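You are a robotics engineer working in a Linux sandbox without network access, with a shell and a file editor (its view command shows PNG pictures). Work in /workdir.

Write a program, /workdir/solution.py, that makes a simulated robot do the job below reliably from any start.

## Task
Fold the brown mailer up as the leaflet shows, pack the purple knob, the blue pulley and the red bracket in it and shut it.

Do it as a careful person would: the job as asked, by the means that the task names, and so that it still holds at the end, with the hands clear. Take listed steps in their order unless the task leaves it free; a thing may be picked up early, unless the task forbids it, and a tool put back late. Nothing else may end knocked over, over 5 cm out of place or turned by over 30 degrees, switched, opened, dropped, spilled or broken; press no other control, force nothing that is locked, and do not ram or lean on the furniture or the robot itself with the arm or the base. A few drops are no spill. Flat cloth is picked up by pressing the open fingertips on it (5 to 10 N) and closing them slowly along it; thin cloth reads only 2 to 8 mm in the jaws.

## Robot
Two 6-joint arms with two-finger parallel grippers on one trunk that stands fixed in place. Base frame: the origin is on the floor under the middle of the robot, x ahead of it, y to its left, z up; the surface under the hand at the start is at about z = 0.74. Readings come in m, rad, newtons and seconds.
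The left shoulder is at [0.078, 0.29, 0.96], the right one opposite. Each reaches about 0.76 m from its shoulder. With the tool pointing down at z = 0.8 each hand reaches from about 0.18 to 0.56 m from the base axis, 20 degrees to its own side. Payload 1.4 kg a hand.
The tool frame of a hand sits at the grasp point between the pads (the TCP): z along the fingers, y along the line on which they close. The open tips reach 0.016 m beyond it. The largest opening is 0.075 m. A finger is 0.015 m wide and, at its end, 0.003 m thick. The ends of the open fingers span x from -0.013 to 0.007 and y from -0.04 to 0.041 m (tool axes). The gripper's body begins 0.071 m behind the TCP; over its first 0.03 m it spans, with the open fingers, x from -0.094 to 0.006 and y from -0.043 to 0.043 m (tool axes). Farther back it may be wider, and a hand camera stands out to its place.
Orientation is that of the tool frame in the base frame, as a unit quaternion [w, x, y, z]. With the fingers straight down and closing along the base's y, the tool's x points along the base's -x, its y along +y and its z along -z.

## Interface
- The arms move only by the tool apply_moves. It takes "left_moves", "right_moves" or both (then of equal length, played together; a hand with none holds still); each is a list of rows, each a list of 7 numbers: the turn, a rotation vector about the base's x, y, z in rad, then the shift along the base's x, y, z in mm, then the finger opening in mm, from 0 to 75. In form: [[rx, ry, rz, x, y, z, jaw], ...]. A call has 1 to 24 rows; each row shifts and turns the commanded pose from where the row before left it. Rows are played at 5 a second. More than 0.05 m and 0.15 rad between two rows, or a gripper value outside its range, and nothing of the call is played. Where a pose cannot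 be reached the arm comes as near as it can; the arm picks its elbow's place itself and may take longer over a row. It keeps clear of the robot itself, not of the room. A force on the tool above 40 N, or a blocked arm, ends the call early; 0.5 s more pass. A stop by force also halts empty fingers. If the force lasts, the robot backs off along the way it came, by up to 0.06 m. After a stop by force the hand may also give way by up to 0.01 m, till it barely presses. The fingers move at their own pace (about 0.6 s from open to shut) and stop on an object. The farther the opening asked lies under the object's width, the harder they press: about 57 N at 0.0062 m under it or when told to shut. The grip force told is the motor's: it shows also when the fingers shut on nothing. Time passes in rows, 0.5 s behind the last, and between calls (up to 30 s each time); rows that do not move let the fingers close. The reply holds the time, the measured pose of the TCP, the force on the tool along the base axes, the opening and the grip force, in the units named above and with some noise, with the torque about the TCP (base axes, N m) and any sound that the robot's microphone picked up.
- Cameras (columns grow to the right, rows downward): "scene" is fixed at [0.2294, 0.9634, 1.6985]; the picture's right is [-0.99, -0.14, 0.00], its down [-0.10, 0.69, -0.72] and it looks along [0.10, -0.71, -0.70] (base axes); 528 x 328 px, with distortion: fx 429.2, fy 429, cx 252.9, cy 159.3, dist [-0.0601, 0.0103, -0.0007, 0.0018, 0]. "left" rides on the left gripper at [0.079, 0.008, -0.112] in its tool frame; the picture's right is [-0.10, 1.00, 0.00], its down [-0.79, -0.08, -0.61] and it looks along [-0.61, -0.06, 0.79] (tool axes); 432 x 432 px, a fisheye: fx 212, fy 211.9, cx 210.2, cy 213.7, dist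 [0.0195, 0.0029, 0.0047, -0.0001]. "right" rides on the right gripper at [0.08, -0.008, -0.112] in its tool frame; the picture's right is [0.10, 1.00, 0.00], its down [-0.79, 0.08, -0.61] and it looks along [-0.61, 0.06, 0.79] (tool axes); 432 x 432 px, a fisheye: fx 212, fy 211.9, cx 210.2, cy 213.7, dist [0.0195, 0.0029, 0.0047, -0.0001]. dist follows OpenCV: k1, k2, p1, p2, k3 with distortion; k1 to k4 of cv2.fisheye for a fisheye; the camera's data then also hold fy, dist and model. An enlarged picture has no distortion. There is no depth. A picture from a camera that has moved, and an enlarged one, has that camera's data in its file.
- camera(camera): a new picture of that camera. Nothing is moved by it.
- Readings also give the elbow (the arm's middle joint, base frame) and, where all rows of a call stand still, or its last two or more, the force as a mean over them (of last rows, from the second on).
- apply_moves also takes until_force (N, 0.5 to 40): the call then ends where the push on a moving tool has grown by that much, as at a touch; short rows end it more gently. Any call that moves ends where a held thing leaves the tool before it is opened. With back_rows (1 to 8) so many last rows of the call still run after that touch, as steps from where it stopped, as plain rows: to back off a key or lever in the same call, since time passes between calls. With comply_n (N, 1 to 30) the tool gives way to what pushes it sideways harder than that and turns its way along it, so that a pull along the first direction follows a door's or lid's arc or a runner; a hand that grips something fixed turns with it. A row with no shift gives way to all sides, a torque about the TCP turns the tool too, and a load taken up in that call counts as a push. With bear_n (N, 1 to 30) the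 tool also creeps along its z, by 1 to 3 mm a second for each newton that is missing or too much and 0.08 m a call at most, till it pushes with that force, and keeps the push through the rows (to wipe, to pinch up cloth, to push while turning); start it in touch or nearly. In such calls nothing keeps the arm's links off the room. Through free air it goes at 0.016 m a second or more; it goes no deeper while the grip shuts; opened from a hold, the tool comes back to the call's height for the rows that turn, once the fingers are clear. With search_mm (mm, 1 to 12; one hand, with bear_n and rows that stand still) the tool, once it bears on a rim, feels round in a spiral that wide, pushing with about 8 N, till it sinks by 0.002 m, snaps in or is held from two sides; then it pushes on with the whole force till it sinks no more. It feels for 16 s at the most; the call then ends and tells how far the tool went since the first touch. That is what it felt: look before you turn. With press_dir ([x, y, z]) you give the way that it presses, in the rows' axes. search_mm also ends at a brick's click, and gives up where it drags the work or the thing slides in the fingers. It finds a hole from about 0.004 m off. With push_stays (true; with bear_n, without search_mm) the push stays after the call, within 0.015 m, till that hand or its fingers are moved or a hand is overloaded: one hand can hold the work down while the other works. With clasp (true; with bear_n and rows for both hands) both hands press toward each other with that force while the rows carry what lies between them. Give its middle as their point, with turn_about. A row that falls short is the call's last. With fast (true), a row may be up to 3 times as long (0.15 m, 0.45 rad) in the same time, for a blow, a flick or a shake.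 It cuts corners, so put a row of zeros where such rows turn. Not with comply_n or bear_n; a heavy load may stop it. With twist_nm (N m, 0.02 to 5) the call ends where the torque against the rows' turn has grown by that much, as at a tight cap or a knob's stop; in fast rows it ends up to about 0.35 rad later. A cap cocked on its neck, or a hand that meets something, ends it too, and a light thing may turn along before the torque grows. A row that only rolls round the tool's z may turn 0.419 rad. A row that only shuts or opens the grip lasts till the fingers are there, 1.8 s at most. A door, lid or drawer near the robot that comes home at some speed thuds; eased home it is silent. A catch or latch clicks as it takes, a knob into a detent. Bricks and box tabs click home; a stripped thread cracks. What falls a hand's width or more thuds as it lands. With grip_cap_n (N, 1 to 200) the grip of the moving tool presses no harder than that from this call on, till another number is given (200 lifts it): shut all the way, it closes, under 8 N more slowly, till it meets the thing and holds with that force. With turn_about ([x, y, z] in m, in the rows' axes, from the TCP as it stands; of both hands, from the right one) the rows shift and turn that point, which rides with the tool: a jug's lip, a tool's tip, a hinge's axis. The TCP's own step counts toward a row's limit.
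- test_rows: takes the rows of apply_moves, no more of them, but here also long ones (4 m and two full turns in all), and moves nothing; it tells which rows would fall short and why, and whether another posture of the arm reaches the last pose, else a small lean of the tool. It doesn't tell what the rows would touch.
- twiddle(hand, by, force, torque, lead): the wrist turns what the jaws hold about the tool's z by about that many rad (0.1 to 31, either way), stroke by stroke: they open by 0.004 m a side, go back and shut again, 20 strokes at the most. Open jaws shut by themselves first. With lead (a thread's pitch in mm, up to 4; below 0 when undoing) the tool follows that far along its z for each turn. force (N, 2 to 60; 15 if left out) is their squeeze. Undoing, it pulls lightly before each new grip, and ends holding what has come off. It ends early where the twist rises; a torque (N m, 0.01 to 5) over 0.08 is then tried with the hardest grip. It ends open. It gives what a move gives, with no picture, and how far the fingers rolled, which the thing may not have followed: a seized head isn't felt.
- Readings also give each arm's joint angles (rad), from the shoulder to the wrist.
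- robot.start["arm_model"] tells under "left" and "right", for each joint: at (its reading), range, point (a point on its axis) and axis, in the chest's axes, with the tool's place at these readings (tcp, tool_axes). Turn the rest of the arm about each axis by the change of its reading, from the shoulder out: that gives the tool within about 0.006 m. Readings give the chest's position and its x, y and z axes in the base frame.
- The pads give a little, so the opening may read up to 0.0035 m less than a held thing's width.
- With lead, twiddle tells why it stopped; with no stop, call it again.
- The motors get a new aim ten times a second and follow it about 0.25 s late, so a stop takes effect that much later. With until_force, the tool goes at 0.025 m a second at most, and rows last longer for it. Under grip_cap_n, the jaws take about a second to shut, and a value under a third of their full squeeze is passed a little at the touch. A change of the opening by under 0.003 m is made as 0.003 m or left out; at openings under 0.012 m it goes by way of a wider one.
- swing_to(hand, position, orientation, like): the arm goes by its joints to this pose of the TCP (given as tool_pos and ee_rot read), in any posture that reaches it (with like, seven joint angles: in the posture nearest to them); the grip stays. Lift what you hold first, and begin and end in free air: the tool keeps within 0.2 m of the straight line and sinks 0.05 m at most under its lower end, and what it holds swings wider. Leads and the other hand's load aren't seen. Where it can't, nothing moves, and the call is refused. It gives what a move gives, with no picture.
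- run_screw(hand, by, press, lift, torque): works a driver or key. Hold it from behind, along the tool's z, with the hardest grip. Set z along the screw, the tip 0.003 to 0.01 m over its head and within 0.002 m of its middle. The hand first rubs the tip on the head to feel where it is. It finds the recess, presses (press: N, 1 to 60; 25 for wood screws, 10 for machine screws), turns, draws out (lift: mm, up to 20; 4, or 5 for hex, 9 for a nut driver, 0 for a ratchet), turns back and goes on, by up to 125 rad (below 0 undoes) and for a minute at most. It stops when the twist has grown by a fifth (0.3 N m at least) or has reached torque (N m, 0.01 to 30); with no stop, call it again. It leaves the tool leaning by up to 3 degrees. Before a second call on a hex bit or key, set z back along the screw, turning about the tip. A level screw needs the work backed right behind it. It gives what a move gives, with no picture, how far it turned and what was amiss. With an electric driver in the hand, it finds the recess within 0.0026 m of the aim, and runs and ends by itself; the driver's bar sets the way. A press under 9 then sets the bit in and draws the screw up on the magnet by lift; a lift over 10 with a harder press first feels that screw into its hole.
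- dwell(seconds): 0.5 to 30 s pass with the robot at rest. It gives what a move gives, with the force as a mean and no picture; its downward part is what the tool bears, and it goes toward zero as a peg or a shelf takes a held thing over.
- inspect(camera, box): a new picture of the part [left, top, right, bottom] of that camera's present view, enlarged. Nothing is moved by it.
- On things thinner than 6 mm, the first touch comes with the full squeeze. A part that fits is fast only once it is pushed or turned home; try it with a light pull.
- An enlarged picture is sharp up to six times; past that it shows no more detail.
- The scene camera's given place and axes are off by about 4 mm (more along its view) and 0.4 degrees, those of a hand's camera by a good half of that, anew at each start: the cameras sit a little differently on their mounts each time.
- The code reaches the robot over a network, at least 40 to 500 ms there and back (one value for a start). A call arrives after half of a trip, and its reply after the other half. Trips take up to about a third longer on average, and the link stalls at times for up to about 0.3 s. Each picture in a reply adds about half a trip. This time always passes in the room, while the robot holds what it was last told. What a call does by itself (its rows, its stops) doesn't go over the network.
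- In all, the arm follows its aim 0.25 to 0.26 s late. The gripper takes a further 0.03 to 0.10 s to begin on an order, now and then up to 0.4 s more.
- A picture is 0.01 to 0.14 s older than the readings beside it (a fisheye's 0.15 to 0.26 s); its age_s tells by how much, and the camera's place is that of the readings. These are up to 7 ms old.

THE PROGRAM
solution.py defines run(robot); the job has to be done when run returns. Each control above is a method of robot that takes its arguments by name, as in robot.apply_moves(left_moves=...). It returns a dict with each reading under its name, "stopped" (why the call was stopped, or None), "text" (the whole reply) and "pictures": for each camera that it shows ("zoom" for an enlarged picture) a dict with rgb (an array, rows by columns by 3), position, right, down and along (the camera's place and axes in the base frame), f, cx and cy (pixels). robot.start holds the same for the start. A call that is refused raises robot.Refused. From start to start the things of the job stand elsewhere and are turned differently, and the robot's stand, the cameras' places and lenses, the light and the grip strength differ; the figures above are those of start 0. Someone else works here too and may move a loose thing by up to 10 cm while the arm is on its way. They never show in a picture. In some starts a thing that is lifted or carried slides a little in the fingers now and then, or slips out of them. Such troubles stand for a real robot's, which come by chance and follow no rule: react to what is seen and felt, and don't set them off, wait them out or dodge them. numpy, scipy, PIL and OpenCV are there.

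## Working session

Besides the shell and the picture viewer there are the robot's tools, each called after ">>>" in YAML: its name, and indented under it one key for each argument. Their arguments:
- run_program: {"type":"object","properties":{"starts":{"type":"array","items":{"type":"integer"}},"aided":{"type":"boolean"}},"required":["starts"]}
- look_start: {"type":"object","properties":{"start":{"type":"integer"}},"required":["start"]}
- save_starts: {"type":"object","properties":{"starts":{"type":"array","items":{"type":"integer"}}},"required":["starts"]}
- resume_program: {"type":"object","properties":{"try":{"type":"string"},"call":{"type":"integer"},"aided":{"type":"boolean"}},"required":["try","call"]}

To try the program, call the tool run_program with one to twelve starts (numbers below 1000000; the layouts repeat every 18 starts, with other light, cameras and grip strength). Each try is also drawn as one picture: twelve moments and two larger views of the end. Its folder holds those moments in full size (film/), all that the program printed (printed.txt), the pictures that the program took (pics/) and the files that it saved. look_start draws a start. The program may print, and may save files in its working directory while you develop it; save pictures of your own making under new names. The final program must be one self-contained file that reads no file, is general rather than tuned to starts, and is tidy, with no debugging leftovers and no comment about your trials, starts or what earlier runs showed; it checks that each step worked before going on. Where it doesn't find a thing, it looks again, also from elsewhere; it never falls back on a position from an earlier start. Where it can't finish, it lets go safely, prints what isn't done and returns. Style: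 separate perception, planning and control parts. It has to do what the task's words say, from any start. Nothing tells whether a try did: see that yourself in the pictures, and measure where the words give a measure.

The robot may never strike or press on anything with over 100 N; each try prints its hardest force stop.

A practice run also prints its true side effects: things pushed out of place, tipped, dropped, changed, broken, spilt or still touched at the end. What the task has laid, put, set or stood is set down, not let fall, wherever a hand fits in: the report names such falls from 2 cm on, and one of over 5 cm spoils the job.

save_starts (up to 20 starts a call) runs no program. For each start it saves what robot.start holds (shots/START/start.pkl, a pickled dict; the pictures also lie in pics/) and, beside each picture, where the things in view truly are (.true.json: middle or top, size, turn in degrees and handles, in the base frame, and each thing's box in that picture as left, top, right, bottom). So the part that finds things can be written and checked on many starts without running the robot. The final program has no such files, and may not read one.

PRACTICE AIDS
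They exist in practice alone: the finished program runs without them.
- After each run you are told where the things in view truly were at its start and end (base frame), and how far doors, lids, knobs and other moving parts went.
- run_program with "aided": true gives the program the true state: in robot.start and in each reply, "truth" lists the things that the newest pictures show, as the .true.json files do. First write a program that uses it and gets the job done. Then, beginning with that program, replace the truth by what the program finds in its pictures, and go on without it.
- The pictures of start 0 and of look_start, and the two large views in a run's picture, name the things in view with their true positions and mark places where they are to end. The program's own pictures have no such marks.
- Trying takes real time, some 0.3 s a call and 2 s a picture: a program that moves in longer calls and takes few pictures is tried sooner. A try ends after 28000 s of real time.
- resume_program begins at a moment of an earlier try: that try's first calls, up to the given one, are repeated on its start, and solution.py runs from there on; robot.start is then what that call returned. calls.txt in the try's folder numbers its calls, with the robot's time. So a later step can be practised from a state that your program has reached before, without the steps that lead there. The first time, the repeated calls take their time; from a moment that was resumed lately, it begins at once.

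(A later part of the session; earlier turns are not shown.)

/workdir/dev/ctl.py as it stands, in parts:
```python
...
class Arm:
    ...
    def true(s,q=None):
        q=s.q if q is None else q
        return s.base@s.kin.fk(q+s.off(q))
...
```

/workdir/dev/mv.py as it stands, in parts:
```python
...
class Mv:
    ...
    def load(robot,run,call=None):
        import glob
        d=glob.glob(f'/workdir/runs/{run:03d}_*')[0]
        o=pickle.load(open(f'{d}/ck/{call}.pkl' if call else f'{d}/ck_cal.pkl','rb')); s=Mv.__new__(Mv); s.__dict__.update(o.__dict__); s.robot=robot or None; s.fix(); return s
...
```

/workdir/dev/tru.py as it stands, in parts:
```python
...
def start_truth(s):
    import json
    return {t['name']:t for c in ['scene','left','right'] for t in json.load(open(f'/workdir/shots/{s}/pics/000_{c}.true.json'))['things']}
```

```bash
cd /workdir && cat dev/dry2.py dev/tru.py; for f in /tmp/d1.py /tmp/d2.py /tmp/d3.py; do echo "## $f"; cat $f; done; cat dev/body.py
```

```text
"""kinematic dry run of prog.py's steps with clearances"""
import sys,os,pickle,importlib,numpy as np,cv2
sys.path[:0]=['/workdir','/workdir/dev']
import prog as P, fast, tru
from geo import app,inv
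ROOM={0:(0,0),1:(0,-100),2:(50,-150),3:(100,-50),4:(0,-50),5:(50,-150),6:(50,0),7:(0,-100),8:(0,-50),9:(50,0),10:(0,50),11:(0,-100),12:(0,-50),13:(100,-50),14:(50,0),16:(0,0),17:(50,-100)}
def room(s): return P.shift(*ROOM[s]) if s in ROOM else P.make_pose(P.rot_z(45),(0,0,0))@P.shift(50,-50)
SAMP={k:fast._samples(v.outline) for k,v in P.PANELS.items()}
LAB=np.concatenate([[k]*len(v) for k,v in SAMP.items()])
def cloud(box): return np.concatenate([app(box.panel(k),v) for k,v in SAMP.items()])
def allowed(tag,h):
    f=tag.split(':')[0]; a=['floor']; own=lambda *k:[h.own(x) for x in k]
    if h.hold: a+={'wing':own('wing'),'front wall':['front'],'side wall':own('inner','outer','top'),'lid':['lid']+own('wing')}.get(h.hold.thing,[])
    if f in('take_wing',): a+=own('wing')+['lid']
    if f in('fork_front','fold_front','hold_front'): a+=['front']+own('wing')
    if f in('get_under_flap','roll','lock','take_side_wall','fold_first','slide_by_wall'): a+=own('inner','outer','top')
    if f in('hold_lid','bend_wing','nudge_back','bend_flaps'): a+=own('wing')+['lid']
    if f in('bend_tuck','shut'): a+=['lid','tuck']
    return a
class Robot:
    def __init__(s,start): s.start=pickle.load(open(f'/workdir/shots/{start}/start.pkl','rb'))
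class DryDriver(P.Driver):
    def move(s,aims,wait=0):
        s.paths=paths=s._paths(aims,wait); s.orders={}
        for h,path in paths.items():
            s.orders[h]=o=h.orders(path); h.aim,(h.order,h.aim_joints,h.travel)=path[-1],o[-1]; h.joints=h.aim_joints; h.width=max(h.aim.jaw,8.4)
        s.rows+=len(path)+5; s.clicks+=1
    rows=0
    def dwell(s,t): s.rows+=5*t
class DryBench(P.Bench):
    def __init__(s,start,quiet=False,stride=2):
        super().__init__(Robot(start)); s.driver=DryDriver(s.driver.robot); s.hands=s.driver.hands; s.start=start; s.quiet=quiet; s.stride=stride
        t=tru.start_truth(start); s.box=P.Box(tru.flat_box(P,t['brown mailer'])); s.pics=0; s.low=[]; s.worst={}; s.tag=''; s.frames=[]; s.lines=[]
        for p in P.PARTS: q=t[p.name]; s.parts[p.name]=P.on_table(1000*q['centre'][0],1000*q['centre'][1],q['yaw']+135)
    def look(s,hands,spread=P.ON_TABLE): s.pics+=len(hands); return []
    def confirm_hold(s,hand,thing,widths,lifted=0): hand.hold=P.Hold(thing,0,hand.tool()[2,3]-lifted)
    def move(s,aims,wait=0,pose=None,**folds):
        f=sys._getframe(1)
        while f.f_code.co_name in('move','bend','release','look_out'): f=f.f_back
        tag=f'{f.f_code.co_name}:{f.f_lineno}'; before=s.box; super().move(aims,wait,pose,**folds); after=s.box
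        if s.stride is None: return
        paths,orders=s.driver.paths,s.driver.orders; n=len(next(iter(paths.values()))); m={}; R=inv(room(s.start))
        for i in sorted(set(range(0,n-wait,s.stride))|{n-1}):
            w=min(1,(i+1)/(n-wait)); box=P.Box(P.blend(before.pose,after.pose,w),{k:before[k]+w*(after[k]-before[k]) for k in after.folds})
            Q=cloud(box); HS=[]; rep={}
            for h in s.hands:
                q,jaw=(orders[h][i][1],paths[h][i].jaw) if h in paths else (h.aim_joints,h.aim.jaw); T=h.arm.tool(q); H=fast.Hand(h.name,T,jaw); H.pts=pts=H.points(); HS.append(H); c=h.name[0]
                if h not in paths and pose is None and not folds: continue
                rep[c+'.joint']=H.margin()
                if h in paths: rep[c+'.lean']=6-np.degrees(np.linalg.norm(P.turn_between(T,paths[h][i].pose)))-(0 if rep[c+'.joint']<4 else -9)
                for k,d in H.parts(Q).items():
                    if k in('f+','f-'): d=np.where(np.isin(LAB,allowed(tag,h)),99,d)
                    j=d.argmin(); rep[f'{c}.{k}/{LAB[j]}']=d[j]-1.4+(10 if k in('f+','f-') else 0)
                Z=app(inv(T),pts)[:,2]; rep[c+'.tbl']=pts[Z<-25,2].min()-740
                rep[c+'.plat']=np.hypot(np.maximum(pts[:,0]-160,0),np.maximum(pts[:,2]-850,0)).min()-25
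                r=app(R,pts); rep[c+'.driver']=fast.sd_cyl(r,(490,440,740),(490,440,875),18).min(); rep[c+'.gear']=fast.sd_box(r,(335,450),(-480,-278),(740,823)).min()
                s.low.append((tag,h.name,box.pose,pts[pts[:,2]<740+140]))
            for k,d in HS[0].parts(HS[1].pts).items(): rep['hh.'+k]=d.min()-4
            s.low.append((tag,'card',box.pose,Q[Q[:,2]<740+30]))
            r=app(R,Q); rep['card.gear']=fast.sd_box(r,(335,450),(-480,-278),(740,823)).min(); rep['card.plat']=np.hypot(np.maximum(Q[:,0]-160,0),np.maximum(787-Q[:,2],0)).min()
            for k,v in rep.items():
                if v<m.get(k,(1e9,))[0]: m[k]=(v,i)
            if tag in os.environ.get('V','').split(',') and i==n-1: s.render(tag,box,HS)
        best={}
        for k,(v,i) in sorted(m.items(),key=lambda t:t[1][0]):
            g=k[:2]+k.split('/')[-1] if '/' in k else k[:2] if k[:2]=='hh' else k
            if v<(12 if k[:2]=='hh' else 3.5 if 'joint' in k else 3 if 'lean' in k else 7) and g not in best:
                best[g]=f'{k}:{v:.0f}@{i}'; kk=(tag,g)
                if v<s.worst.get(kk,(1e9,))[0]: s.worst[kk]=(v,k)
        if best:
            s.lines.append(f'{tag} n{n} '+' '.join(best.values()))
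            if not s.quiet: print(s.lines[-1])
    def render(s,tag,box,HS,views=((180,5),(270,5),(180,89)),size=400):
        ims=[]; I=inv(P.laid_flat(box.pose))
        for az,el in views:
            V=np.array([[0,1,0],[0,0,-1],[-1,0,0]])@P.rot_y(el)@P.rot_z(-az); im=np.full((size,size,3),255,np.uint8); sc=size/640
            pr=lambda X:(app(I,X)-[0,0,130 if el<45 else 0])@V.T*sc+[size/2,size/2,0]
            Qs=[pr(L) for L in P.OUTLINE.polygons(box)]
            for Q in Qs: cv2.fillPoly(im,[np.int32(Q[:,:2])],(170,205,230))
            for Q in Qs: cv2.polylines(im,[np.int32(Q[:,:2])],True,(30,60,110),1)
            for H in HS:
                for p in pr(H.pts): cv2.circle(im,(int(p[0]),int(p[1])),0,(0,0,200) if H.h=='left' else (200,0,0),1)
            cv2.putText(im,tag,(4,16),0,0.5,(0,0,0),1); ims.append(im)
        s.frames.append(np.hstack(ims)); cv2.imwrite('/workdir/view/a.png',np.vstack(s.frames))
def ready(b):
    x,y=b.box.pose[:2,3]; c=P.on_table(max(330,x+30),np.clip(y,-60,100)); st=b.stride; b.stride=None
    b.move({h:[P.Reach(h,c).pose(P.make_pose(P.TOOL_DOWN,(0,170,210)),75,step=40)] for h in b.hands}); b.stride=st
"""truth helpers for the new program"""
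import numpy as np, cv2, sys
from scipy.optimize import least_squares
np.set_printoptions(precision=1,suppress=True,linewidth=200)
NAMES={'front':'front wall','back':'back wall','lid':'lid','tuck':'tuck flap'}; PIV={'front':(-61.5,0),'back':(61.5,0),'lid':(119,0),'tuck':(238.6,0)}
for n,w,s in (('','left',1),('_r','right',-1)):
    NAMES.update({'back_ear'+n:w+' back ear','front_ear'+n:w+' front ear','outer'+n:w+' outer wall','top'+n:w+' wall top','inner'+n:w+' inner wall','wing'+n:w+' lid wing'})
    PIV.update({'back_ear'+n:(91,95*s),'front_ear'+n:(-91.3,95*s),'outer'+n:(0,98.3*s),'top'+n:(0,156.4*s),'inner'+n:(0,163*s),'wing'+n:(177,87*s)})
def flat_box(P,t): return P.on_table(1000*t['centre'][0],1000*t['centre'][1],(t['yaw']+180)%180-90)
def true_box(P,truth,fresh):
    T={k:truth['brown mailer '+v] for k,v in NAMES.items() if 'brown mailer '+v in fresh}
    A={k:truth['brown mailer '+v]['now'] for k,v in NAMES.items() if 'brown mailer '+v in truth}; free=[k for k in ('front','back','lid') if k not in T]
    m=truth['brown mailer']; B0=flat_box(P,m)
    def un(x): return P.Box(B0@P.make_pose(P.rotation(x[3:6]/200),x[:3]),{**A,**{k:A.get(k,0)+x[6+i] for i,k in enumerate(free)}})
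    def res(x):
        b=un(x); r=[P.transform(b.pose,[0,0,1.4])-1000*np.array(m['centre'])] if 'brown mailer' in fresh else []
        for k,t in T.items():
            F=b.panel(k); r.append(P.transform(F,[*PIV[k],1.4])-1000*np.array(t['pivot'])); r.append(60*(F[:3,:3]@P.PANELS[k].axis-t['axis']))
        return np.r_[np.ravel(r),x[6:]*0.02,x[:6]*0.002]
    return un(least_squares(res,np.zeros(6+len(free)),method='lm' if len(T)>2 else 'trf').x)
def diff(P,a,b):
    """a relative to b, in b's frame"""
    D=P.inverse(b.pose)@a.pose; return np.r_[D[:3,3],np.degrees(P.rotation_vector(D))]
def fmt(v): return ','.join(f'{x:.0f}' for x in v).replace('-0','0')
def overlay(P,pic,boxes,scale=1.5,text='',cols=((0,255,255),(255,0,255),(255,255,0))):
    im=cv2.resize((255*(pic.rgb[:,:,::-1]/255)**0.8).astype(np.uint8),None,fx=scale,fy=scale,interpolation=cv2.INTER_CUBIC)
    for b,c in zip(boxes,cols):
        for L in P.OUTLINE.polygons(b): cv2.polylines(im,[np.clip(((pic.project(L)+.5)*scale-.5)*8,-1e5,1e5).astype(np.int32)],True,c,1,cv2.LINE_AA,3)
    im=im[::-1,::-1].copy() if pic.fisheye else im
    cv2.putText(im,text,(4,16),0,0.55,(0,255,0),1,cv2.LINE_AA); return im
def sheet(ims,cols,path='/workdir/view/a.png'):
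    h,w=max(i.shape[0] for i in ims),max(i.shape[1] for i in ims); ims=[np.pad(i,((0,h-i.shape[0]),(0,w-i.shape[1]),(0,0))) for i in ims]
    while len(ims)%cols: ims.append(ims[0]*0)
    cv2.imwrite(path,np.vstack([np.hstack(ims[i:i+cols]) for i in range(0,len(ims),cols)]))
def start_truth(s):
    import json
    return {t['name']:t for c in ['scene','left','right'] for t in json.load(open(f'/workdir/shots/{s}/pics/000_{c}.true.json'))['things']}
## /tmp/d1.py
import sys; sys.path.insert(0,'/workdir/dev')
from dry2 import *
b=DryBench(13); ready(b); a,o=b.hands; place=P.on_table(395,-10)
w=P.LongWalls(b,a,place); w.bring_to_place(); w.crease_back(); w.fold_front()
P.SideWall(b,a).fold_first(); P.SideWall(b,o).fold_second(P.on_table(395,40))
P.slide_by_wall(b,a,P.on_table(372,0)); b.release(a)
L=P.Lid(b,a); L.bend_flaps(); L.shut()
print(b.driver.rows/5,b.pics)
pickle.dump(b.low,open('/tmp/low.pkl','wb'))
## /tmp/d2.py
import sys; sys.path.insert(0,'/workdir/dev')
from dry2 import *
for s in range(18):
  for k in (0,1):
    b=DryBench(s,True,3); ready(b); a=b.hands[k]; y=-10+ROOM.get(s,(0,100))[1]+50+(0 if k==0 else 60); place=P.on_table(395,np.clip(y,-50,70))
    try: P.LongWalls(b,a,place).bring_to_place()
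    except P.Setback as e: print(s,k,e); continue
    w={}
    for (tag,g),(v,kk) in b.worst.items():
        key=tag[-4:]+' '+kk
        if v<2: w[key]=v
    print(s,a.name,tru.fmt([*P.DryStart] if 0 else []),' '.join(f'{k}:{v:.0f}' for k,v in sorted(w.items(),key=lambda t:t[1])[:7]))
## /tmp/d3.py
import sys; sys.path.insert(0,'/workdir/dev')
from dry2 import *
import dry2
dry2.ROOM[13]=(2000,0)
base=None
for X,Y in [(395,0),(395,-130),(395,-90),(395,-50),(395,90),(395,130),(375,0),(375,-90),(375,90)]:
    b=DryBench(13,True,3); ready(b); a,o=b.hands; place=P.on_table(X,Y); b.stride=None
    w=P.LongWalls(b,a,place)
    try:
        w.bring_to_place(); b.stride=3; w.crease_back(); w.fold_front()
        P.SideWall(b,a).fold_first(); P.SideWall(b,o).fold_second(place)
    except P.Setback as e: print('  ',e)
    W={tag[:8]+tag[-5:]+' '+kk:v for (tag,g),(v,kk) in b.worst.items() if v<2.5}
    print(X,Y,' '.join(f'{k}:{v:.0f}' for k,v in sorted(W.items(),key=lambda t:t[1])[:8]))
    if base is None:
        base=1
        for tag,h,B,pts in b.low:
            if 'fold_ear' in tag and h=='left' and len(pts):
                Q=P.transform(P.inverse(B),pts); Q=Q[Q[:,1]>165]
                if len(Q) and Q[:,2].min()<24: print('   ',tag,Q[Q[:,2].argmin()])
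from geo import *
def _box(x,y,z,step=14):
    g=[np.linspace(a,b,max(2,int(np.ceil((b-a)/step))+1)) for a,b in (x,y,z)]
    P=np.stack(np.meshgrid(*g,indexing='ij'),-1); m=np.ones(P.shape[:3],bool); m[1:-1,1:-1,1:-1]=False
    return P[m]
def _tube(a,b,r,step=16):
    a,b=np.array(a,float),np.array(b,float); d=unit(b-a); e=unit(np.cross(d,[0.31,0.57,0.76])); f=np.cross(d,e)
    t=np.linspace(0,2*np.pi,max(6,int(2*np.pi*r/step)),endpoint=False); ring=r*(np.cos(t)[:,None]*e+np.sin(t)[:,None]*f)
    n=max(2,int(np.linalg.norm(b-a)/step)+2)
    return np.concatenate([(np.linspace(a,b,n)[:,None]+ring).reshape(-1,3),[a,b]])
def _finger():
    z=np.array([16,8,0,-10,-20,-30,-41,-47,-60.]); back=np.array([-7,-15,-23,-32,-42,-52,-70,-92,-92.]); th=np.array([2.5,4,5.5,9,13,18,22,24,24])
    return np.array([(x,y,zz) for zz,b,t in zip(z,back,th) for x in np.linspace(b,5,int((5-b)/10)+2) for y in (0,t)])
FINGER=_finger()
PALM=np.concatenate([_box((-96,8),(-45,45),(-96,-71)),_tube((-44,0,-96),(-44,0,-196),30),_box((-14,75),(-14,14),(-128,-116)),_box((66,98),(-24,24),(-138,-100))])
RAIL=_box((-92,6),(-46,36),(-71,-61),20)
def hand_points(jaw):
    f=np.concatenate([FINGER,RAIL])+[0,jaw/2,0]
    return np.concatenate([f,f*[1,-1,1],PALM])
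def arm_points(kin,q):
    T,p,a=kin.chain(q); W=app(T,[-44,0,-166]); d=unit(p[4]-W)
    return np.concatenate([_tube(W+20*d,W+85*d,31,22),_tube(p[3]-35*a[3],p[3]+35*a[3],33,22),_tube(p[3],W+45*d,25,22),_tube(p[2],p[3],33,30),_tube(p[2]-45*a[2],p[2]+45*a[2],40,30),_tube(p[1],p[2],35,30)])
```

```bash
cd /workdir; cat dev/fast.py; cat solution.py | head -60
```

```text
"""analytic IK + signed clearances (box frame, left-hand view)"""
from mv import *
from scipy.spatial import ConvexHull
RNG=np.array([[-148,173],[-88,118],[2,175],[-88,88],[2,178],[-118,118.]])
L2=264.; L3=np.hypot(245,60); A3=np.arctan2(60,245)
def ik_left(T):
    """T in the base frame for the left arm. returns q (deg), shoulder, elbow, j4, W, axis5, axis4, reach margin"""
    W=app(T,[-44,0,-166.3]); az=np.arctan2(W[1]-300,W[0]-60); er=np.array([np.cos(az),np.sin(az),0]); et=np.array([-er[1],er[0],0]); ez=np.array([0,0,1.])
    z=T[:3,2]; phi=np.arctan2(z[2],z@er); yaw=np.arcsin(np.clip(z@et,-1,1))
    if phi>1.6: phi-=2*np.pi
    d=np.cos(phi)*er+np.sin(phi)*ez; up=-np.sin(phi)*er+np.cos(phi)*ez
    J4=W-74*d; S=np.array([60,300,960.])+20*er; w=J4-S; r,hh=w@er,w[2]; D=np.hypot(r,hh)
    c=np.clip((D*D+L2*L2-L3*L3)/(2*D*L2),-1,1); e2=np.arctan2(hh,r)+np.arccos(c); E=S+L2*(np.cos(e2)*er+np.sin(e2)*ez)
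    e3=np.arctan2((J4-E)[2],(J4-E)@er)-A3
    x=T[:3,0]; q6=np.arctan2(-x@np.cross(up,z),-x@up)
    q=np.degrees([-az,np.pi/2-e2,e2-e3,e3-phi,np.pi/2+yaw,q6])
    return q,S,E,J4,W,up,et,L2+L3-D
def hull(P):
    e=ConvexHull(P).equations; return np.unique(np.round(e,4),axis=0)
_F=hull(FINGER)
def sd_box(P,x,y,z):
    lo=np.array([x[0],y[0],z[0]]); hi=np.array([x[1],y[1],z[1]]); d=np.maximum(lo-P,P-hi)
    return np.linalg.norm(np.maximum(d,0),axis=1)+np.minimum(d.max(1),0)
def sd_cyl(P,a,b,r):
    a=np.asarray(a,float); d=np.asarray(b,float)-a; L=np.linalg.norm(d); d=d/L; t=(P-a)@d; rad=np.linalg.norm(P-a-t[:,None]*d,axis=1)-r; ax=np.abs(t-L/2)-L/2
    return np.hypot(np.maximum(rad,0),np.maximum(ax,0))+np.minimum(np.maximum(rad,ax),0)
class Hand:
    def __init__(s,h,T,jaw):
        s.h,s.T,s.jaw=h,T,jaw; M=np.eye(4) if h=='left' else np.diag([1,-1,1,1.])
        s.q,*g,s.reach=ik_left(M@T@M); S,E,J4,W,up,et=[v*np.diag(M)[:3] for v in g]; s.W=W
        s.cyl={'j5':(W+20*up,W+85*up,31),'j4':(J4-35*et,J4+35*et,33),'l4':(J4,W+45*up,25),'fore':(E,J4,33),'elb':(E-45*et,E+45*et,40)}
    def margin(s): return min(np.min(s.q-RNG[:,0]),np.min(RNG[:,1]-s.q),s.reach/2)
    def parts(s,P):
        Q=app(inv(s.T),P); o={}
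        for n,sg in (('f+',1),('f-',-1)):
            A=Q*[1,sg,1]-[0,s.jaw/2,0]; o[n]=(A@_F[:,:3].T+_F[:,3]).max(1)
            o['rail'+n[1]]=sd_box(A,(-92,6),(-46,36),(-71,-61))
        o['palm']=sd_box(Q,(-96,8),(-45,45),(-96,-71)); o['tube']=sd_cyl(Q,(-44,0,-96),(-44,0,-196),30)
        o['cam']=np.minimum(sd_box(Q,(-14,75),(-14,14),(-128,-116)),sd_box(Q,(66,98),(-24,24),(-138,-100)))
        for k,c in s.cyl.items(): o[k]=sd_cyl(P,*c)
        return o
    def points(s):
        from body import _tube
        return np.concatenate([app(s.T,hand_points(s.jaw)[::2])]+[_tube(*c,24) for c in s.cyl.values()])
def _samples(poly,step=12):
    E=[a+(b-a)*t for a,b in zip(poly,np.roll(poly,-1,0)) for t in np.arange(0,1,step/max(np.linalg.norm(b-a),step))]
    lo,hi=poly.min(0),poly.max(0); G=[(u,v) for u in np.arange(lo[0]+8,hi[0]-4,16) for v in np.arange(lo[1]+8,hi[1]-4,16) if cv2.pointPolygonTest(poly.astype('f4'),(float(u),float(v)),False)>0]
    P=np.array(E+G); return np.c_[P,np.full(len(P),THICK/2)]
SAMP={k:_samples(v[3]) for k,v in PANELS.items()}
def box_cloud(B,ang):
    PT=panel_poses(ang); return np.concatenate([app(B@PT[k],v) for k,v in SAMP.items()]),np.concatenate([[k]*len(v) for k,v in SAMP.items()])
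def report(B,ang,hands,touch=(),cloud=None):
    """name -> clearance; fingers may touch the panels in `touch` and the floor"""
    P,lab=cloud or box_cloud(B,ang); o={}; pts={}; ok=np.isin(lab,list(touch)+['floor'])|(P[:,2]<TABLE+3)
    for H in hands:
        c=H.h[0]; o[c+'.joint']=H.margin(); pts[H.h]=Q=H.points()
        for k,d in H.parts(P).items():
            if k[0]=='f' and len(k)==2: d=np.where(ok,99,d+4)
            i=d.argmin(); o[f'{c}.{k}/{lab[i]}']=d[i]-1.4
        Z=app(inv(H.T),Q)[:,2]; o[c+'.tbl']=Q[Z<-25,2].min()-TABLE
        o[c+'.plat']=np.hypot(np.maximum(Q[:,0]-160,0),np.maximum(Q[:,2]-850,0)).min()-10
    if len(hands)==2:
        for k,d in hands[0].parts(pts[hands[1].h]).items(): o['hh.'+k]=d.min()-4
    return o
def brief(o,lim=15): return ' '.join(f'{k}:{v:.0f}' for k,v in sorted(o.items(),key=lambda t:t[1]) if v<lim)
def search(f,x0,sig,lo,hi,n=40,pop=24,seed=0):
    g=np.random.default_rng(seed); m=np.array(x0,float); s=np.array(sig,float); best=(f(m),m)
    for it in range(n):
        X=np.clip(m+s*g.standard_normal((pop,len(m))),lo,hi); v=np.array([f(x) for x in X]); i=np.argsort(-v)[:pop//4]
        if v[i[0]]>best[0]: best=(v[i[0]],X[i[0]])
        s=0.75*s+0.25*np.sqrt(((X[i]-m)**2).mean(0)); m=X[i].mean(0)
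    return best
def soft(vals,t=3):
    v=np.array(list(vals)); return v.min()-t*np.log(np.exp(-(v-v.min())/t).sum())
def std(x=395,y=0,yaw=0): return pose(rz(yaw),[x,y,TABLE])
def hand(B,h,p,**kw):
    a=aim(B,SIDE[h],p,**kw); return Hand(h,a.T,a.jaw)
if __name__=='__main__':
    C=Mv.load(None,27,53); g=np.random.default_rng(0)
    for h in HANDS:
        for _ in range(3):
            q=np.radians([20,20,90,40,90,0]+g.uniform(-40,40,6)); H=Hand(h,C.arm[h].kin.fk(q),0); print(h,np.round(H.q-np.degrees(q),1))
    t=time.time(); B=std(); cl=box_cloud(B,dict(back=80))
    for _ in range(20): o=report(B,None,[hand(B,'left',(-120,0,0),yaw=-90,lean=(0,20)),hand(B,'right',(20,30,3),yaw=-90,lean=(0,36))],cloud=cl)
    print((time.time()-t)/20,brief(o))
import sys; sys.path.insert(0,'/workdir/dev')
from st6 import *
def run(robot):
    C=Mv.load(robot,57,248); a,b='left','right'; C.keep=('lid','wingL'); C.ang['tuck']=87
    sync2(C); wing3(C,b); sync2(C)
    if robot and true_state(C)[1]['wingR']<80: return
    f=grab_front(C,b)
    C.move({a:let_go(C,a,50,75)},'lidfree'); sync2(C); wing3(C,a); sync2(C)
    C.move({a:[at(C,a,yaw=0,lean=(0,50))((0,200,100))],b:let_go(C,b,36,50)},'free'); sync2(C); close3(C,b); C.shot('end',a); C.shot('end',b)
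```

```bash
cd /workdir && cat dev/topv.py; python3 - <<'E'
import sys; sys.path.insert(0,'dev')
import tru
for s in range(18):
    t=tru.start_truth(s)
    print(s,' '.join(f"{k.split()[-1]}:({1000*t[k]['centre'][0]:.0f},{1000*t[k]['centre'][1]:.0f},{t[k]['yaw']:.0f})" for k in ('brown mailer','purple knob','blue pulley','red bracket') if k in t))
print([k for k in t if 'mailer' not in k])
E
ls runs | tail -3; ls runs/060*; cat runs/060*/calls.txt | tail -5
```

```text
from geo import *
import pickle,sys
ims=[]
for s in map(int,sys.argv[1:]):
    d=pickle.load(open(f'/workdir/shots/{s}/start.pkl','rb')); c=Cam(d['pictures']['scene'])
    X,Y=np.meshgrid(np.arange(800,60,-2.5),np.arange(750,-650,-2.5),indexing='ij')
    px=c.proj(np.stack([X,Y,X*0+TABLE],-1)).astype('f4'); im=cv2.remap(c.rgb[:,:,::-1].copy(),px[...,0],px[...,1],cv2.INTER_LINEAR)
    im=(255*(im/255)**0.75).astype(np.uint8)
    for x in range(100,800,100):
        for y in range(-600,800,100): cv2.circle(im,(int((750-y)/2.5),int((800-x)/2.5)),2 if y==0 or x==400 else 1,(0,255,255),-1)
    cv2.putText(im,str(s),(4,20),0,0.7,(0,255,255),2); ims.append(im)
while len(ims)%3: ims.append(ims[0]*0)
cv2.imwrite('/workdir/view/a.png',np.vstack([np.hstack(ims[i:i+3]) for i in range(0,len(ims),3)]))
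0 mailer:(273,50,-111) knob:(479,291,9) pulley:(318,-201,-165) bracket:(453,-226,-50)
1 mailer:(350,-34,-103) knob:(526,186,-100) pulley:(433,-296,-69) bracket:(284,-303,160)
2 mailer:(334,-41,-107) knob:(512,137,-25) pulley:(494,-355,173) bracket:(346,-380,149)
3 mailer:(389,52,-107) knob:(637,262,110) pulley:(462,-197,-128) bracket:(375,-237,-28)
4 mailer:(320,-10,-71) knob:(521,238,-118) pulley:(534,-234,15) bracket:(287,-295,56)
5 mailer:(279,-103,-83) knob:(529,101,-85) pulley:(413,-350,91) bracket:(512,-269,156)
6 mailer:(303,69,-89) knob:(469,276,-79) pulley:(396,-212,-71) bracket:(497,-188,-152)
7 mailer:(306,-10,-116) knob:(511,165,126) pulley:(425,-283,157) bracket:(344,-264,-168)
8 mailer:(262,-45,-78) knob:(536,225,-166) pulley:(521,-147,-118) bracket:(489,-226,-36)
9 mailer:(329,55,-113) knob:(509,237,167) pulley:(555,-232,-51) bracket:(389,-203,54)
10 mailer:(277,174,-85) knob:(406,378,-165) pulley:(563,-15,131) bracket:(371,-174,1)
11 mailer:(253,-44,-98) knob:(511,213,32) pulley:(536,-252,-135) bracket:(425,-301,-179)
12 mailer:(355,-9,-53) knob:(619,214,-129) pulley:(280,-224,66) bracket:(534,-237,-96)
13 mailer:(369,-2,-97) knob:(638,151,-125) pulley:(572,-274,41) bracket:(464,-272,70)
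14 mailer:(327,101,-98) knob:(488,296,-76) pulley:(379,-214,84) bracket:(459,-208,30)
15 mailer:(252,252,-72) knob:(203,532,65) pulley:(420,90,65) bracket:(350,-79,15)
16 mailer:(286,96,-111) knob:(506,277,40) pulley:(436,-224,-147) bracket:(216,-187,-112)
17 mailer:(374,-89,-88) knob:(559,200,-150) pulley:(263,-311,73) bracket:(521,-280,109)
['purple knob', 'blue pulley', 'red bracket']
058_start13
059_start13
060_start13
calls.txt
ck
film
film.png
log.txt
pics
printed.txt
s_005_end.png
s_006_end.png
solution.py
v_005_end.pkl
v_006_end.pkl
295 470.9 s dwell
296 473.5 s apply_moves
297 479.3 s dwell
298 479.6 s camera
299 480.0 s camera
```

```bash
cd /workdir && python3 dev/topv.py 0 1 2 3 5 6 9 10 12 13 15 16 && echo ok
```

```text
ok
```

View /workdir/view/a.png

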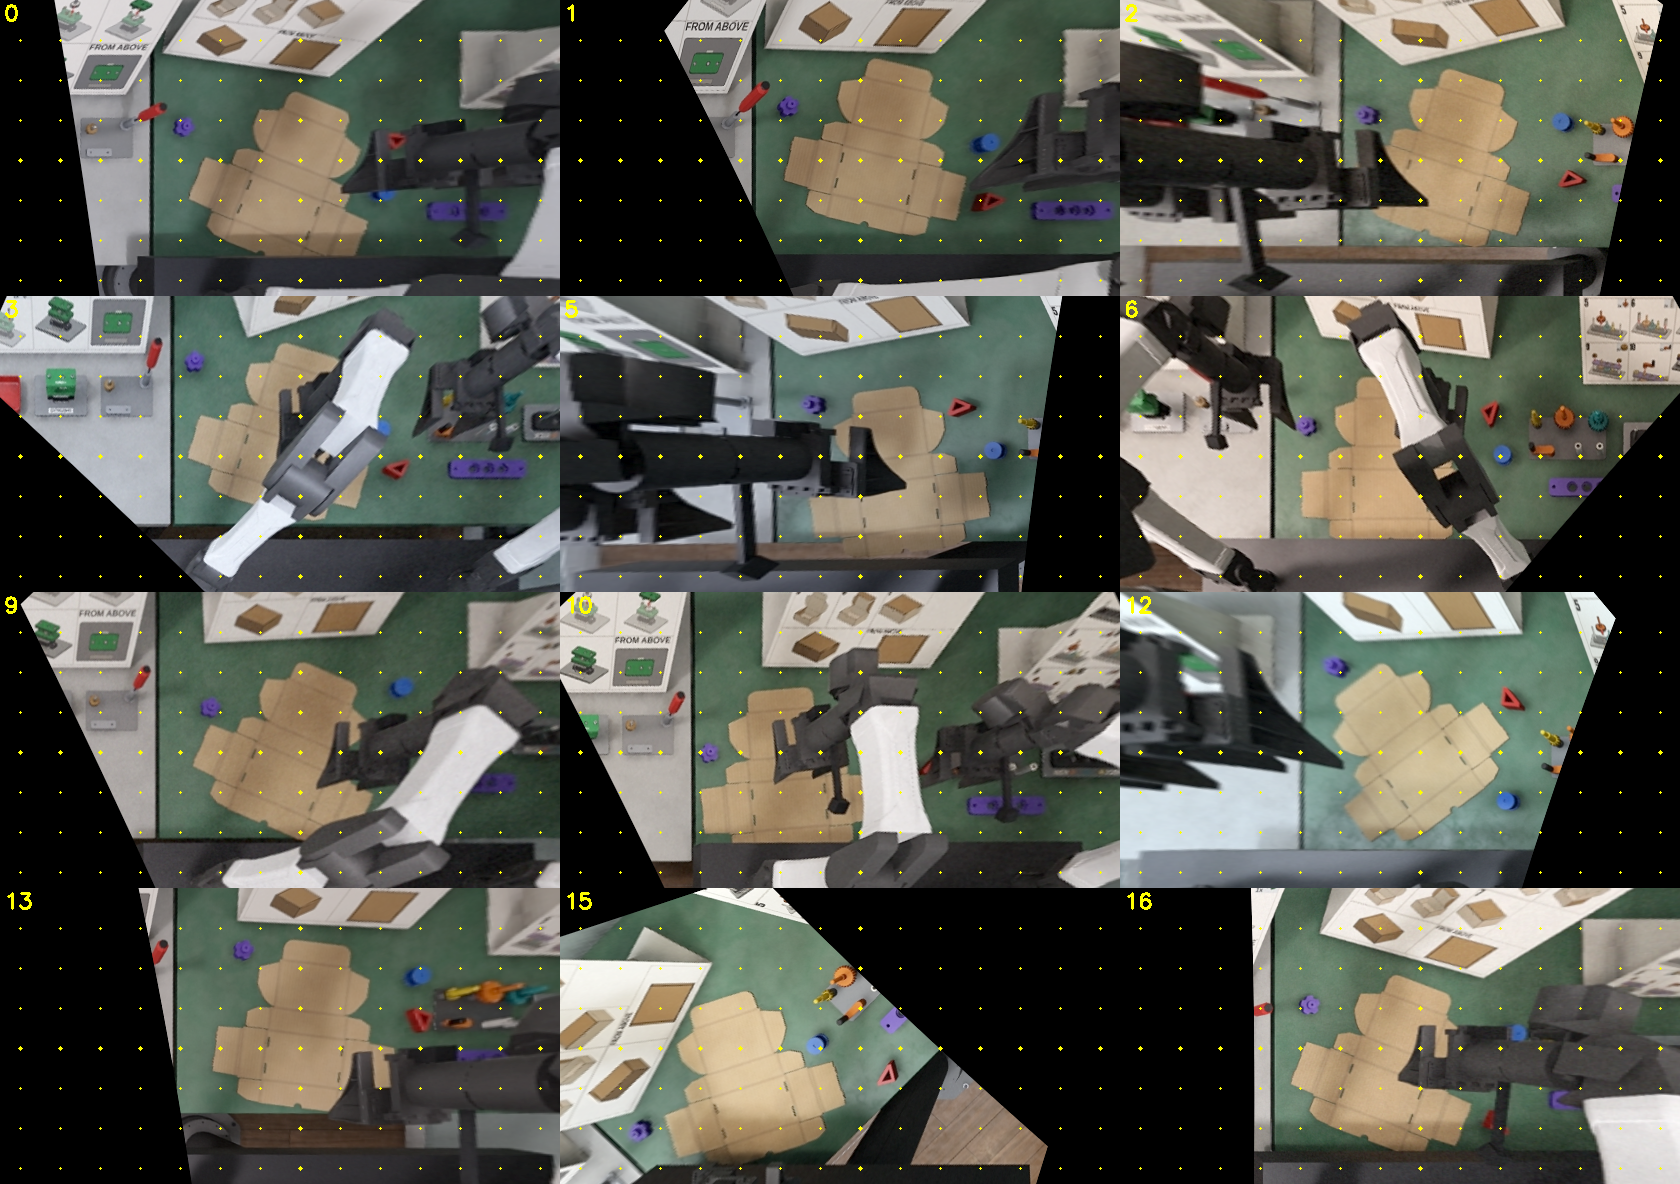

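```bash
cd /workdir && grep -n "truth\|calls\|ncall" dev/ctl.py dev/mv.py | head -30; awk '{print $4}' runs/060_start13/calls.txt | sort | uniq -c; head -5 runs/060_start13/calls.txt; cat runs/060_start13/printed.txt | tail -5; df -h /workdir | tail -1; du -sh runs
```

```text
dev/ctl.py:49:        s.robot=robot; s.start=s.r=robot.start; s.arm={h:Arm(robot.start,h) for h in HANDS}; s.calls=0; s.truth={}; s.seen(robot.start); s.trace=[]; s.npic=0; s.pic=robot.start['pictures']['left']
dev/ctl.py:53:        if s.robot: os.makedirs('ck',exist_ok=True); pickle.dump(s,open(f'ck/{s.calls}.pkl','wb'))
dev/ctl.py:56:        s.log('CHECKPOINT',name,'call',s.calls)
dev/ctl.py:61:        with open('log.txt' if s.robot else '/dev/stdout','a') as f: print(f"[{s.calls} t={s.r.get('t',0):.0f} w={time.strftime('%M:%S')}]",*a,file=f)
dev/ctl.py:64:        for t in r.get('truth',[]): s.truth[t['name']]=t; s.fresh.append(t['name'])
dev/ctl.py:66:        return {k:round(s.truth['brown mailer '+v]['now'],1) for k,v in TRUE.items() if 'brown mailer '+v in s.fresh and (k in names or (not names and abs(s.truth['brown mailer '+v]['now'])>0.5))}
dev/ctl.py:68:        t=s.truth['brown mailer']; return (t['centre'],t['yaw'],t['tilt'])
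dev/ctl.py:71:            s.calls+=1
dev/ctl.py:74:        r=getattr(s.robot,name)(**kw); s.calls+=1; s.seen(r)
dev/ctl.py:78:            extra={k:v for k,v in r.items() if k not in('stopped','text','t','truth','pictures','chest position','chest axes') and not k.startswith(('left_','right_')) and 'joints allow' not in k and 'so far' not in k}
dev/ctl.py:148:    t=C.truth['brown mailer']; b=inv(C.B)@truth_box([t])
dev/mv.py:23:        s.robot=robot; s.start=s.r=robot.start; s.arm={h:Arm(robot.start,h) for h in HANDS}; s.calls=0; s.truth={}; s.seen(robot.start); s.npic=0; s.pic=robot.start['pictures']['left']; s.fix()
dev/mv.py:32:        if s.robot: os.makedirs('ck',exist_ok=True); pickle.dump(s,open(f'ck/{s.calls}.pkl','wb'))
dev/mv.py:40:            with open('log.txt','a') as f: print(f"[{s.calls} t{s.r.get('t',0):.0f}]",*a,file=f)
dev/mv.py:42:        if 'truth' in r: s.fresh=[]
dev/mv.py:43:        for t in r.get('truth',[]): s.truth[t['name']]=t; s.fresh.append(t['name'])
dev/mv.py:45:        A={k:round(s.truth['brown mailer '+v]['now']) for k,v in TRUE.items() if 'brown mailer '+v in s.fresh}
dev/mv.py:47:            I=inv(truth_box([s.truth['brown mailer']]))
dev/mv.py:50:                    if k not in A and c in A: p=app(I,1000*np.array(s.truth['brown mailer '+TRUE[c]]['pivot'])); A[k]=round(np.degrees(np.arctan2(p[2]-1.4,sg*p[0]-61.5)))
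dev/mv.py:54:            s.calls+=1
dev/mv.py:57:        r=getattr(s.robot,name)(**kw); s.calls+=1; s.seen(r)
dev/mv.py:61:            extra={k:v for k,v in r.items() if k not in('stopped','text','t','truth','pictures','chest position','chest axes') and not k.startswith(('left_','right_')) and 'joints allow' not in k and 'so far' not in k}
dev/mv.py:139:        t=s.truth['brown mailer']; b=inv(s.B)@truth_box([t]); A=s.angles(); old=s.__dict__.setdefault('shown',{})
dev/mv.py:143:        if s.robot: s.B=truth_box([s.truth['brown mailer']]); s.auto()
dev/mv.py:149:        s.npic+=1; im=p['rgb'][:,:,::-1].copy(); cv2.putText(im,f'{s.calls} {name}',(4,16),0,0.55,(0,255,255),1,cv2.LINE_AA); cv2.imwrite(f's_{s.npic:03d}_{name}.png',im)
dev/mv.py:156:        s.npic+=1; im=p['rgb'][:,:,::-1].copy(); im=(255*(im/255)**0.7).astype(np.uint8); cv2.putText(im,f'{s.calls} {name}',(4,16),0,0.55,(0,255,255),1,cv2.LINE_AA); cv2.imwrite(f's_{s.npic:03d}_{name}.png',im)
dev/mv.py:160:        cv2.putText(im,f'{s.calls} {name} {h}',(4,16),0,0.55,(0,255,255),1,cv2.LINE_AA); cv2.imwrite(f's_{s.npic:03d}_{name}.png',im)
dev/mv.py:161:        a=s.arm[h]; pickle.dump(dict(pic=p,cam=a.true()@a.mount,B=s.B,truth=dict(s.truth),fresh=s.fresh,hands={k:(b.true(),b.jaw) for k,b in s.arm.items()},h=h),open(f'v_{s.npic:03d}_{name}.pkl','wb'))
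    161 apply_moves
     16 camera
      8 dwell
    114 test_rows
1 2.7 s apply_moves
2 4.5 s apply_moves
3 4.8 s camera
4 5.2 s camera
5 9.1 s apply_moves
/dev/vda        252G  3.2G   78G   4% /
1.8G	runs
```

```bash
cd /workdir && ls runs/060_start13/pics runs/026_start0/pics | head -40; cat runs/026_start0/pics/$(ls runs/026_start0/pics | grep json | head -4 | tail -1) | head -c 900; echo; cat runs/026_start0/calls.txt | head -20; python3 - <<'E'
import json
t=json.load(open('/workdir/shots/13/pics/000_scene.true.json'))
for x in t['things'][:5]: print(x)
E
```

```text
runs/026_start0/pics:
000_left.json
000_left.png
000_right.json
000_right.png
000_scene.json
000_scene.png
003_left.json
003_left.png
004_right.json
004_right.png
007_left.json
007_left.png
008_right.json
008_right.png
010_left.json
010_left.png
011_right.json
011_right.png
014_left.json
014_left.png
015_right.json
015_right.png
017_left.json
017_left.png
018_right.json
018_right.png

runs/060_start13/pics:
359_left.json
359_left.png
360_right.json
360_right.png
{"position": [0.2609, 0.2182, 0.9426], "right": [0.3481, 0.8422, -0.4119], "down": [0.7485, 0.0147, 0.6629], "along": [0.5643, -0.539, -0.6252], "f": 212.0, "cx": 210.2, "cy": 213.7, "fy": 211.9, "dist": [0.0195, 0.0029, 0.0047, -0.0001], "model": "fisheye", "age_s": 0.159}
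1 1.2 s apply_moves
2 2.8 s apply_moves
3 2.9 s camera
4 3.0 s camera
5 6.5 s apply_moves
6 6.5 s camera
7 6.6 s camera
8 9.1 s apply_moves
9 9.2 s camera
10 9.3 s camera
11 12.0 s apply_moves
12 12.0 s camera
13 12.2 s camera
14 15.1 s apply_moves
15 15.2 s camera
16 15.4 s camera
17 17.5 s apply_moves
{'name': 'brown mailer', 'centre': [0.369, -0.002, 0.741], 'size': [0.196, 0.123, 0.003], 'yaw': -97.0, 'tilt': 0, 'foot_top_z': [0.74, 0.743], 'box': [232, 167, 298, 237]}
{'name': 'purple knob', 'centre': [0.638, 0.151, 0.75], 'size': [0.044, 0.046, 0.02], 'yaw': -125.0, 'tilt': 0, 'foot_top_z': [0.74, 0.76], 'box': [138, 222, 158, 241]}
{'name': 'brown mailer inside', 'top': [0.373, -0.003, 0.743], 'size': [0.152, 0.096], 'yaw': -97.0}
{'name': 'blue pulley', 'centre': [0.572, -0.274, 0.75], 'size': [0.042, 0.042, 0.02], 'yaw': 41.0, 'tilt': 0, 'foot_top_z': [0.74, 0.759], 'box': [210, 115, 224, 129]}
{'name': 'red bracket', 'centre': [0.464, -0.272, 0.75], 'size': [0.044, 0.044, 0.02], 'yaw': 70.0, 'tilt': 0, 'foot_top_z': [0.74, 0.76], 'box': [241, 118, 259, 131]}
```

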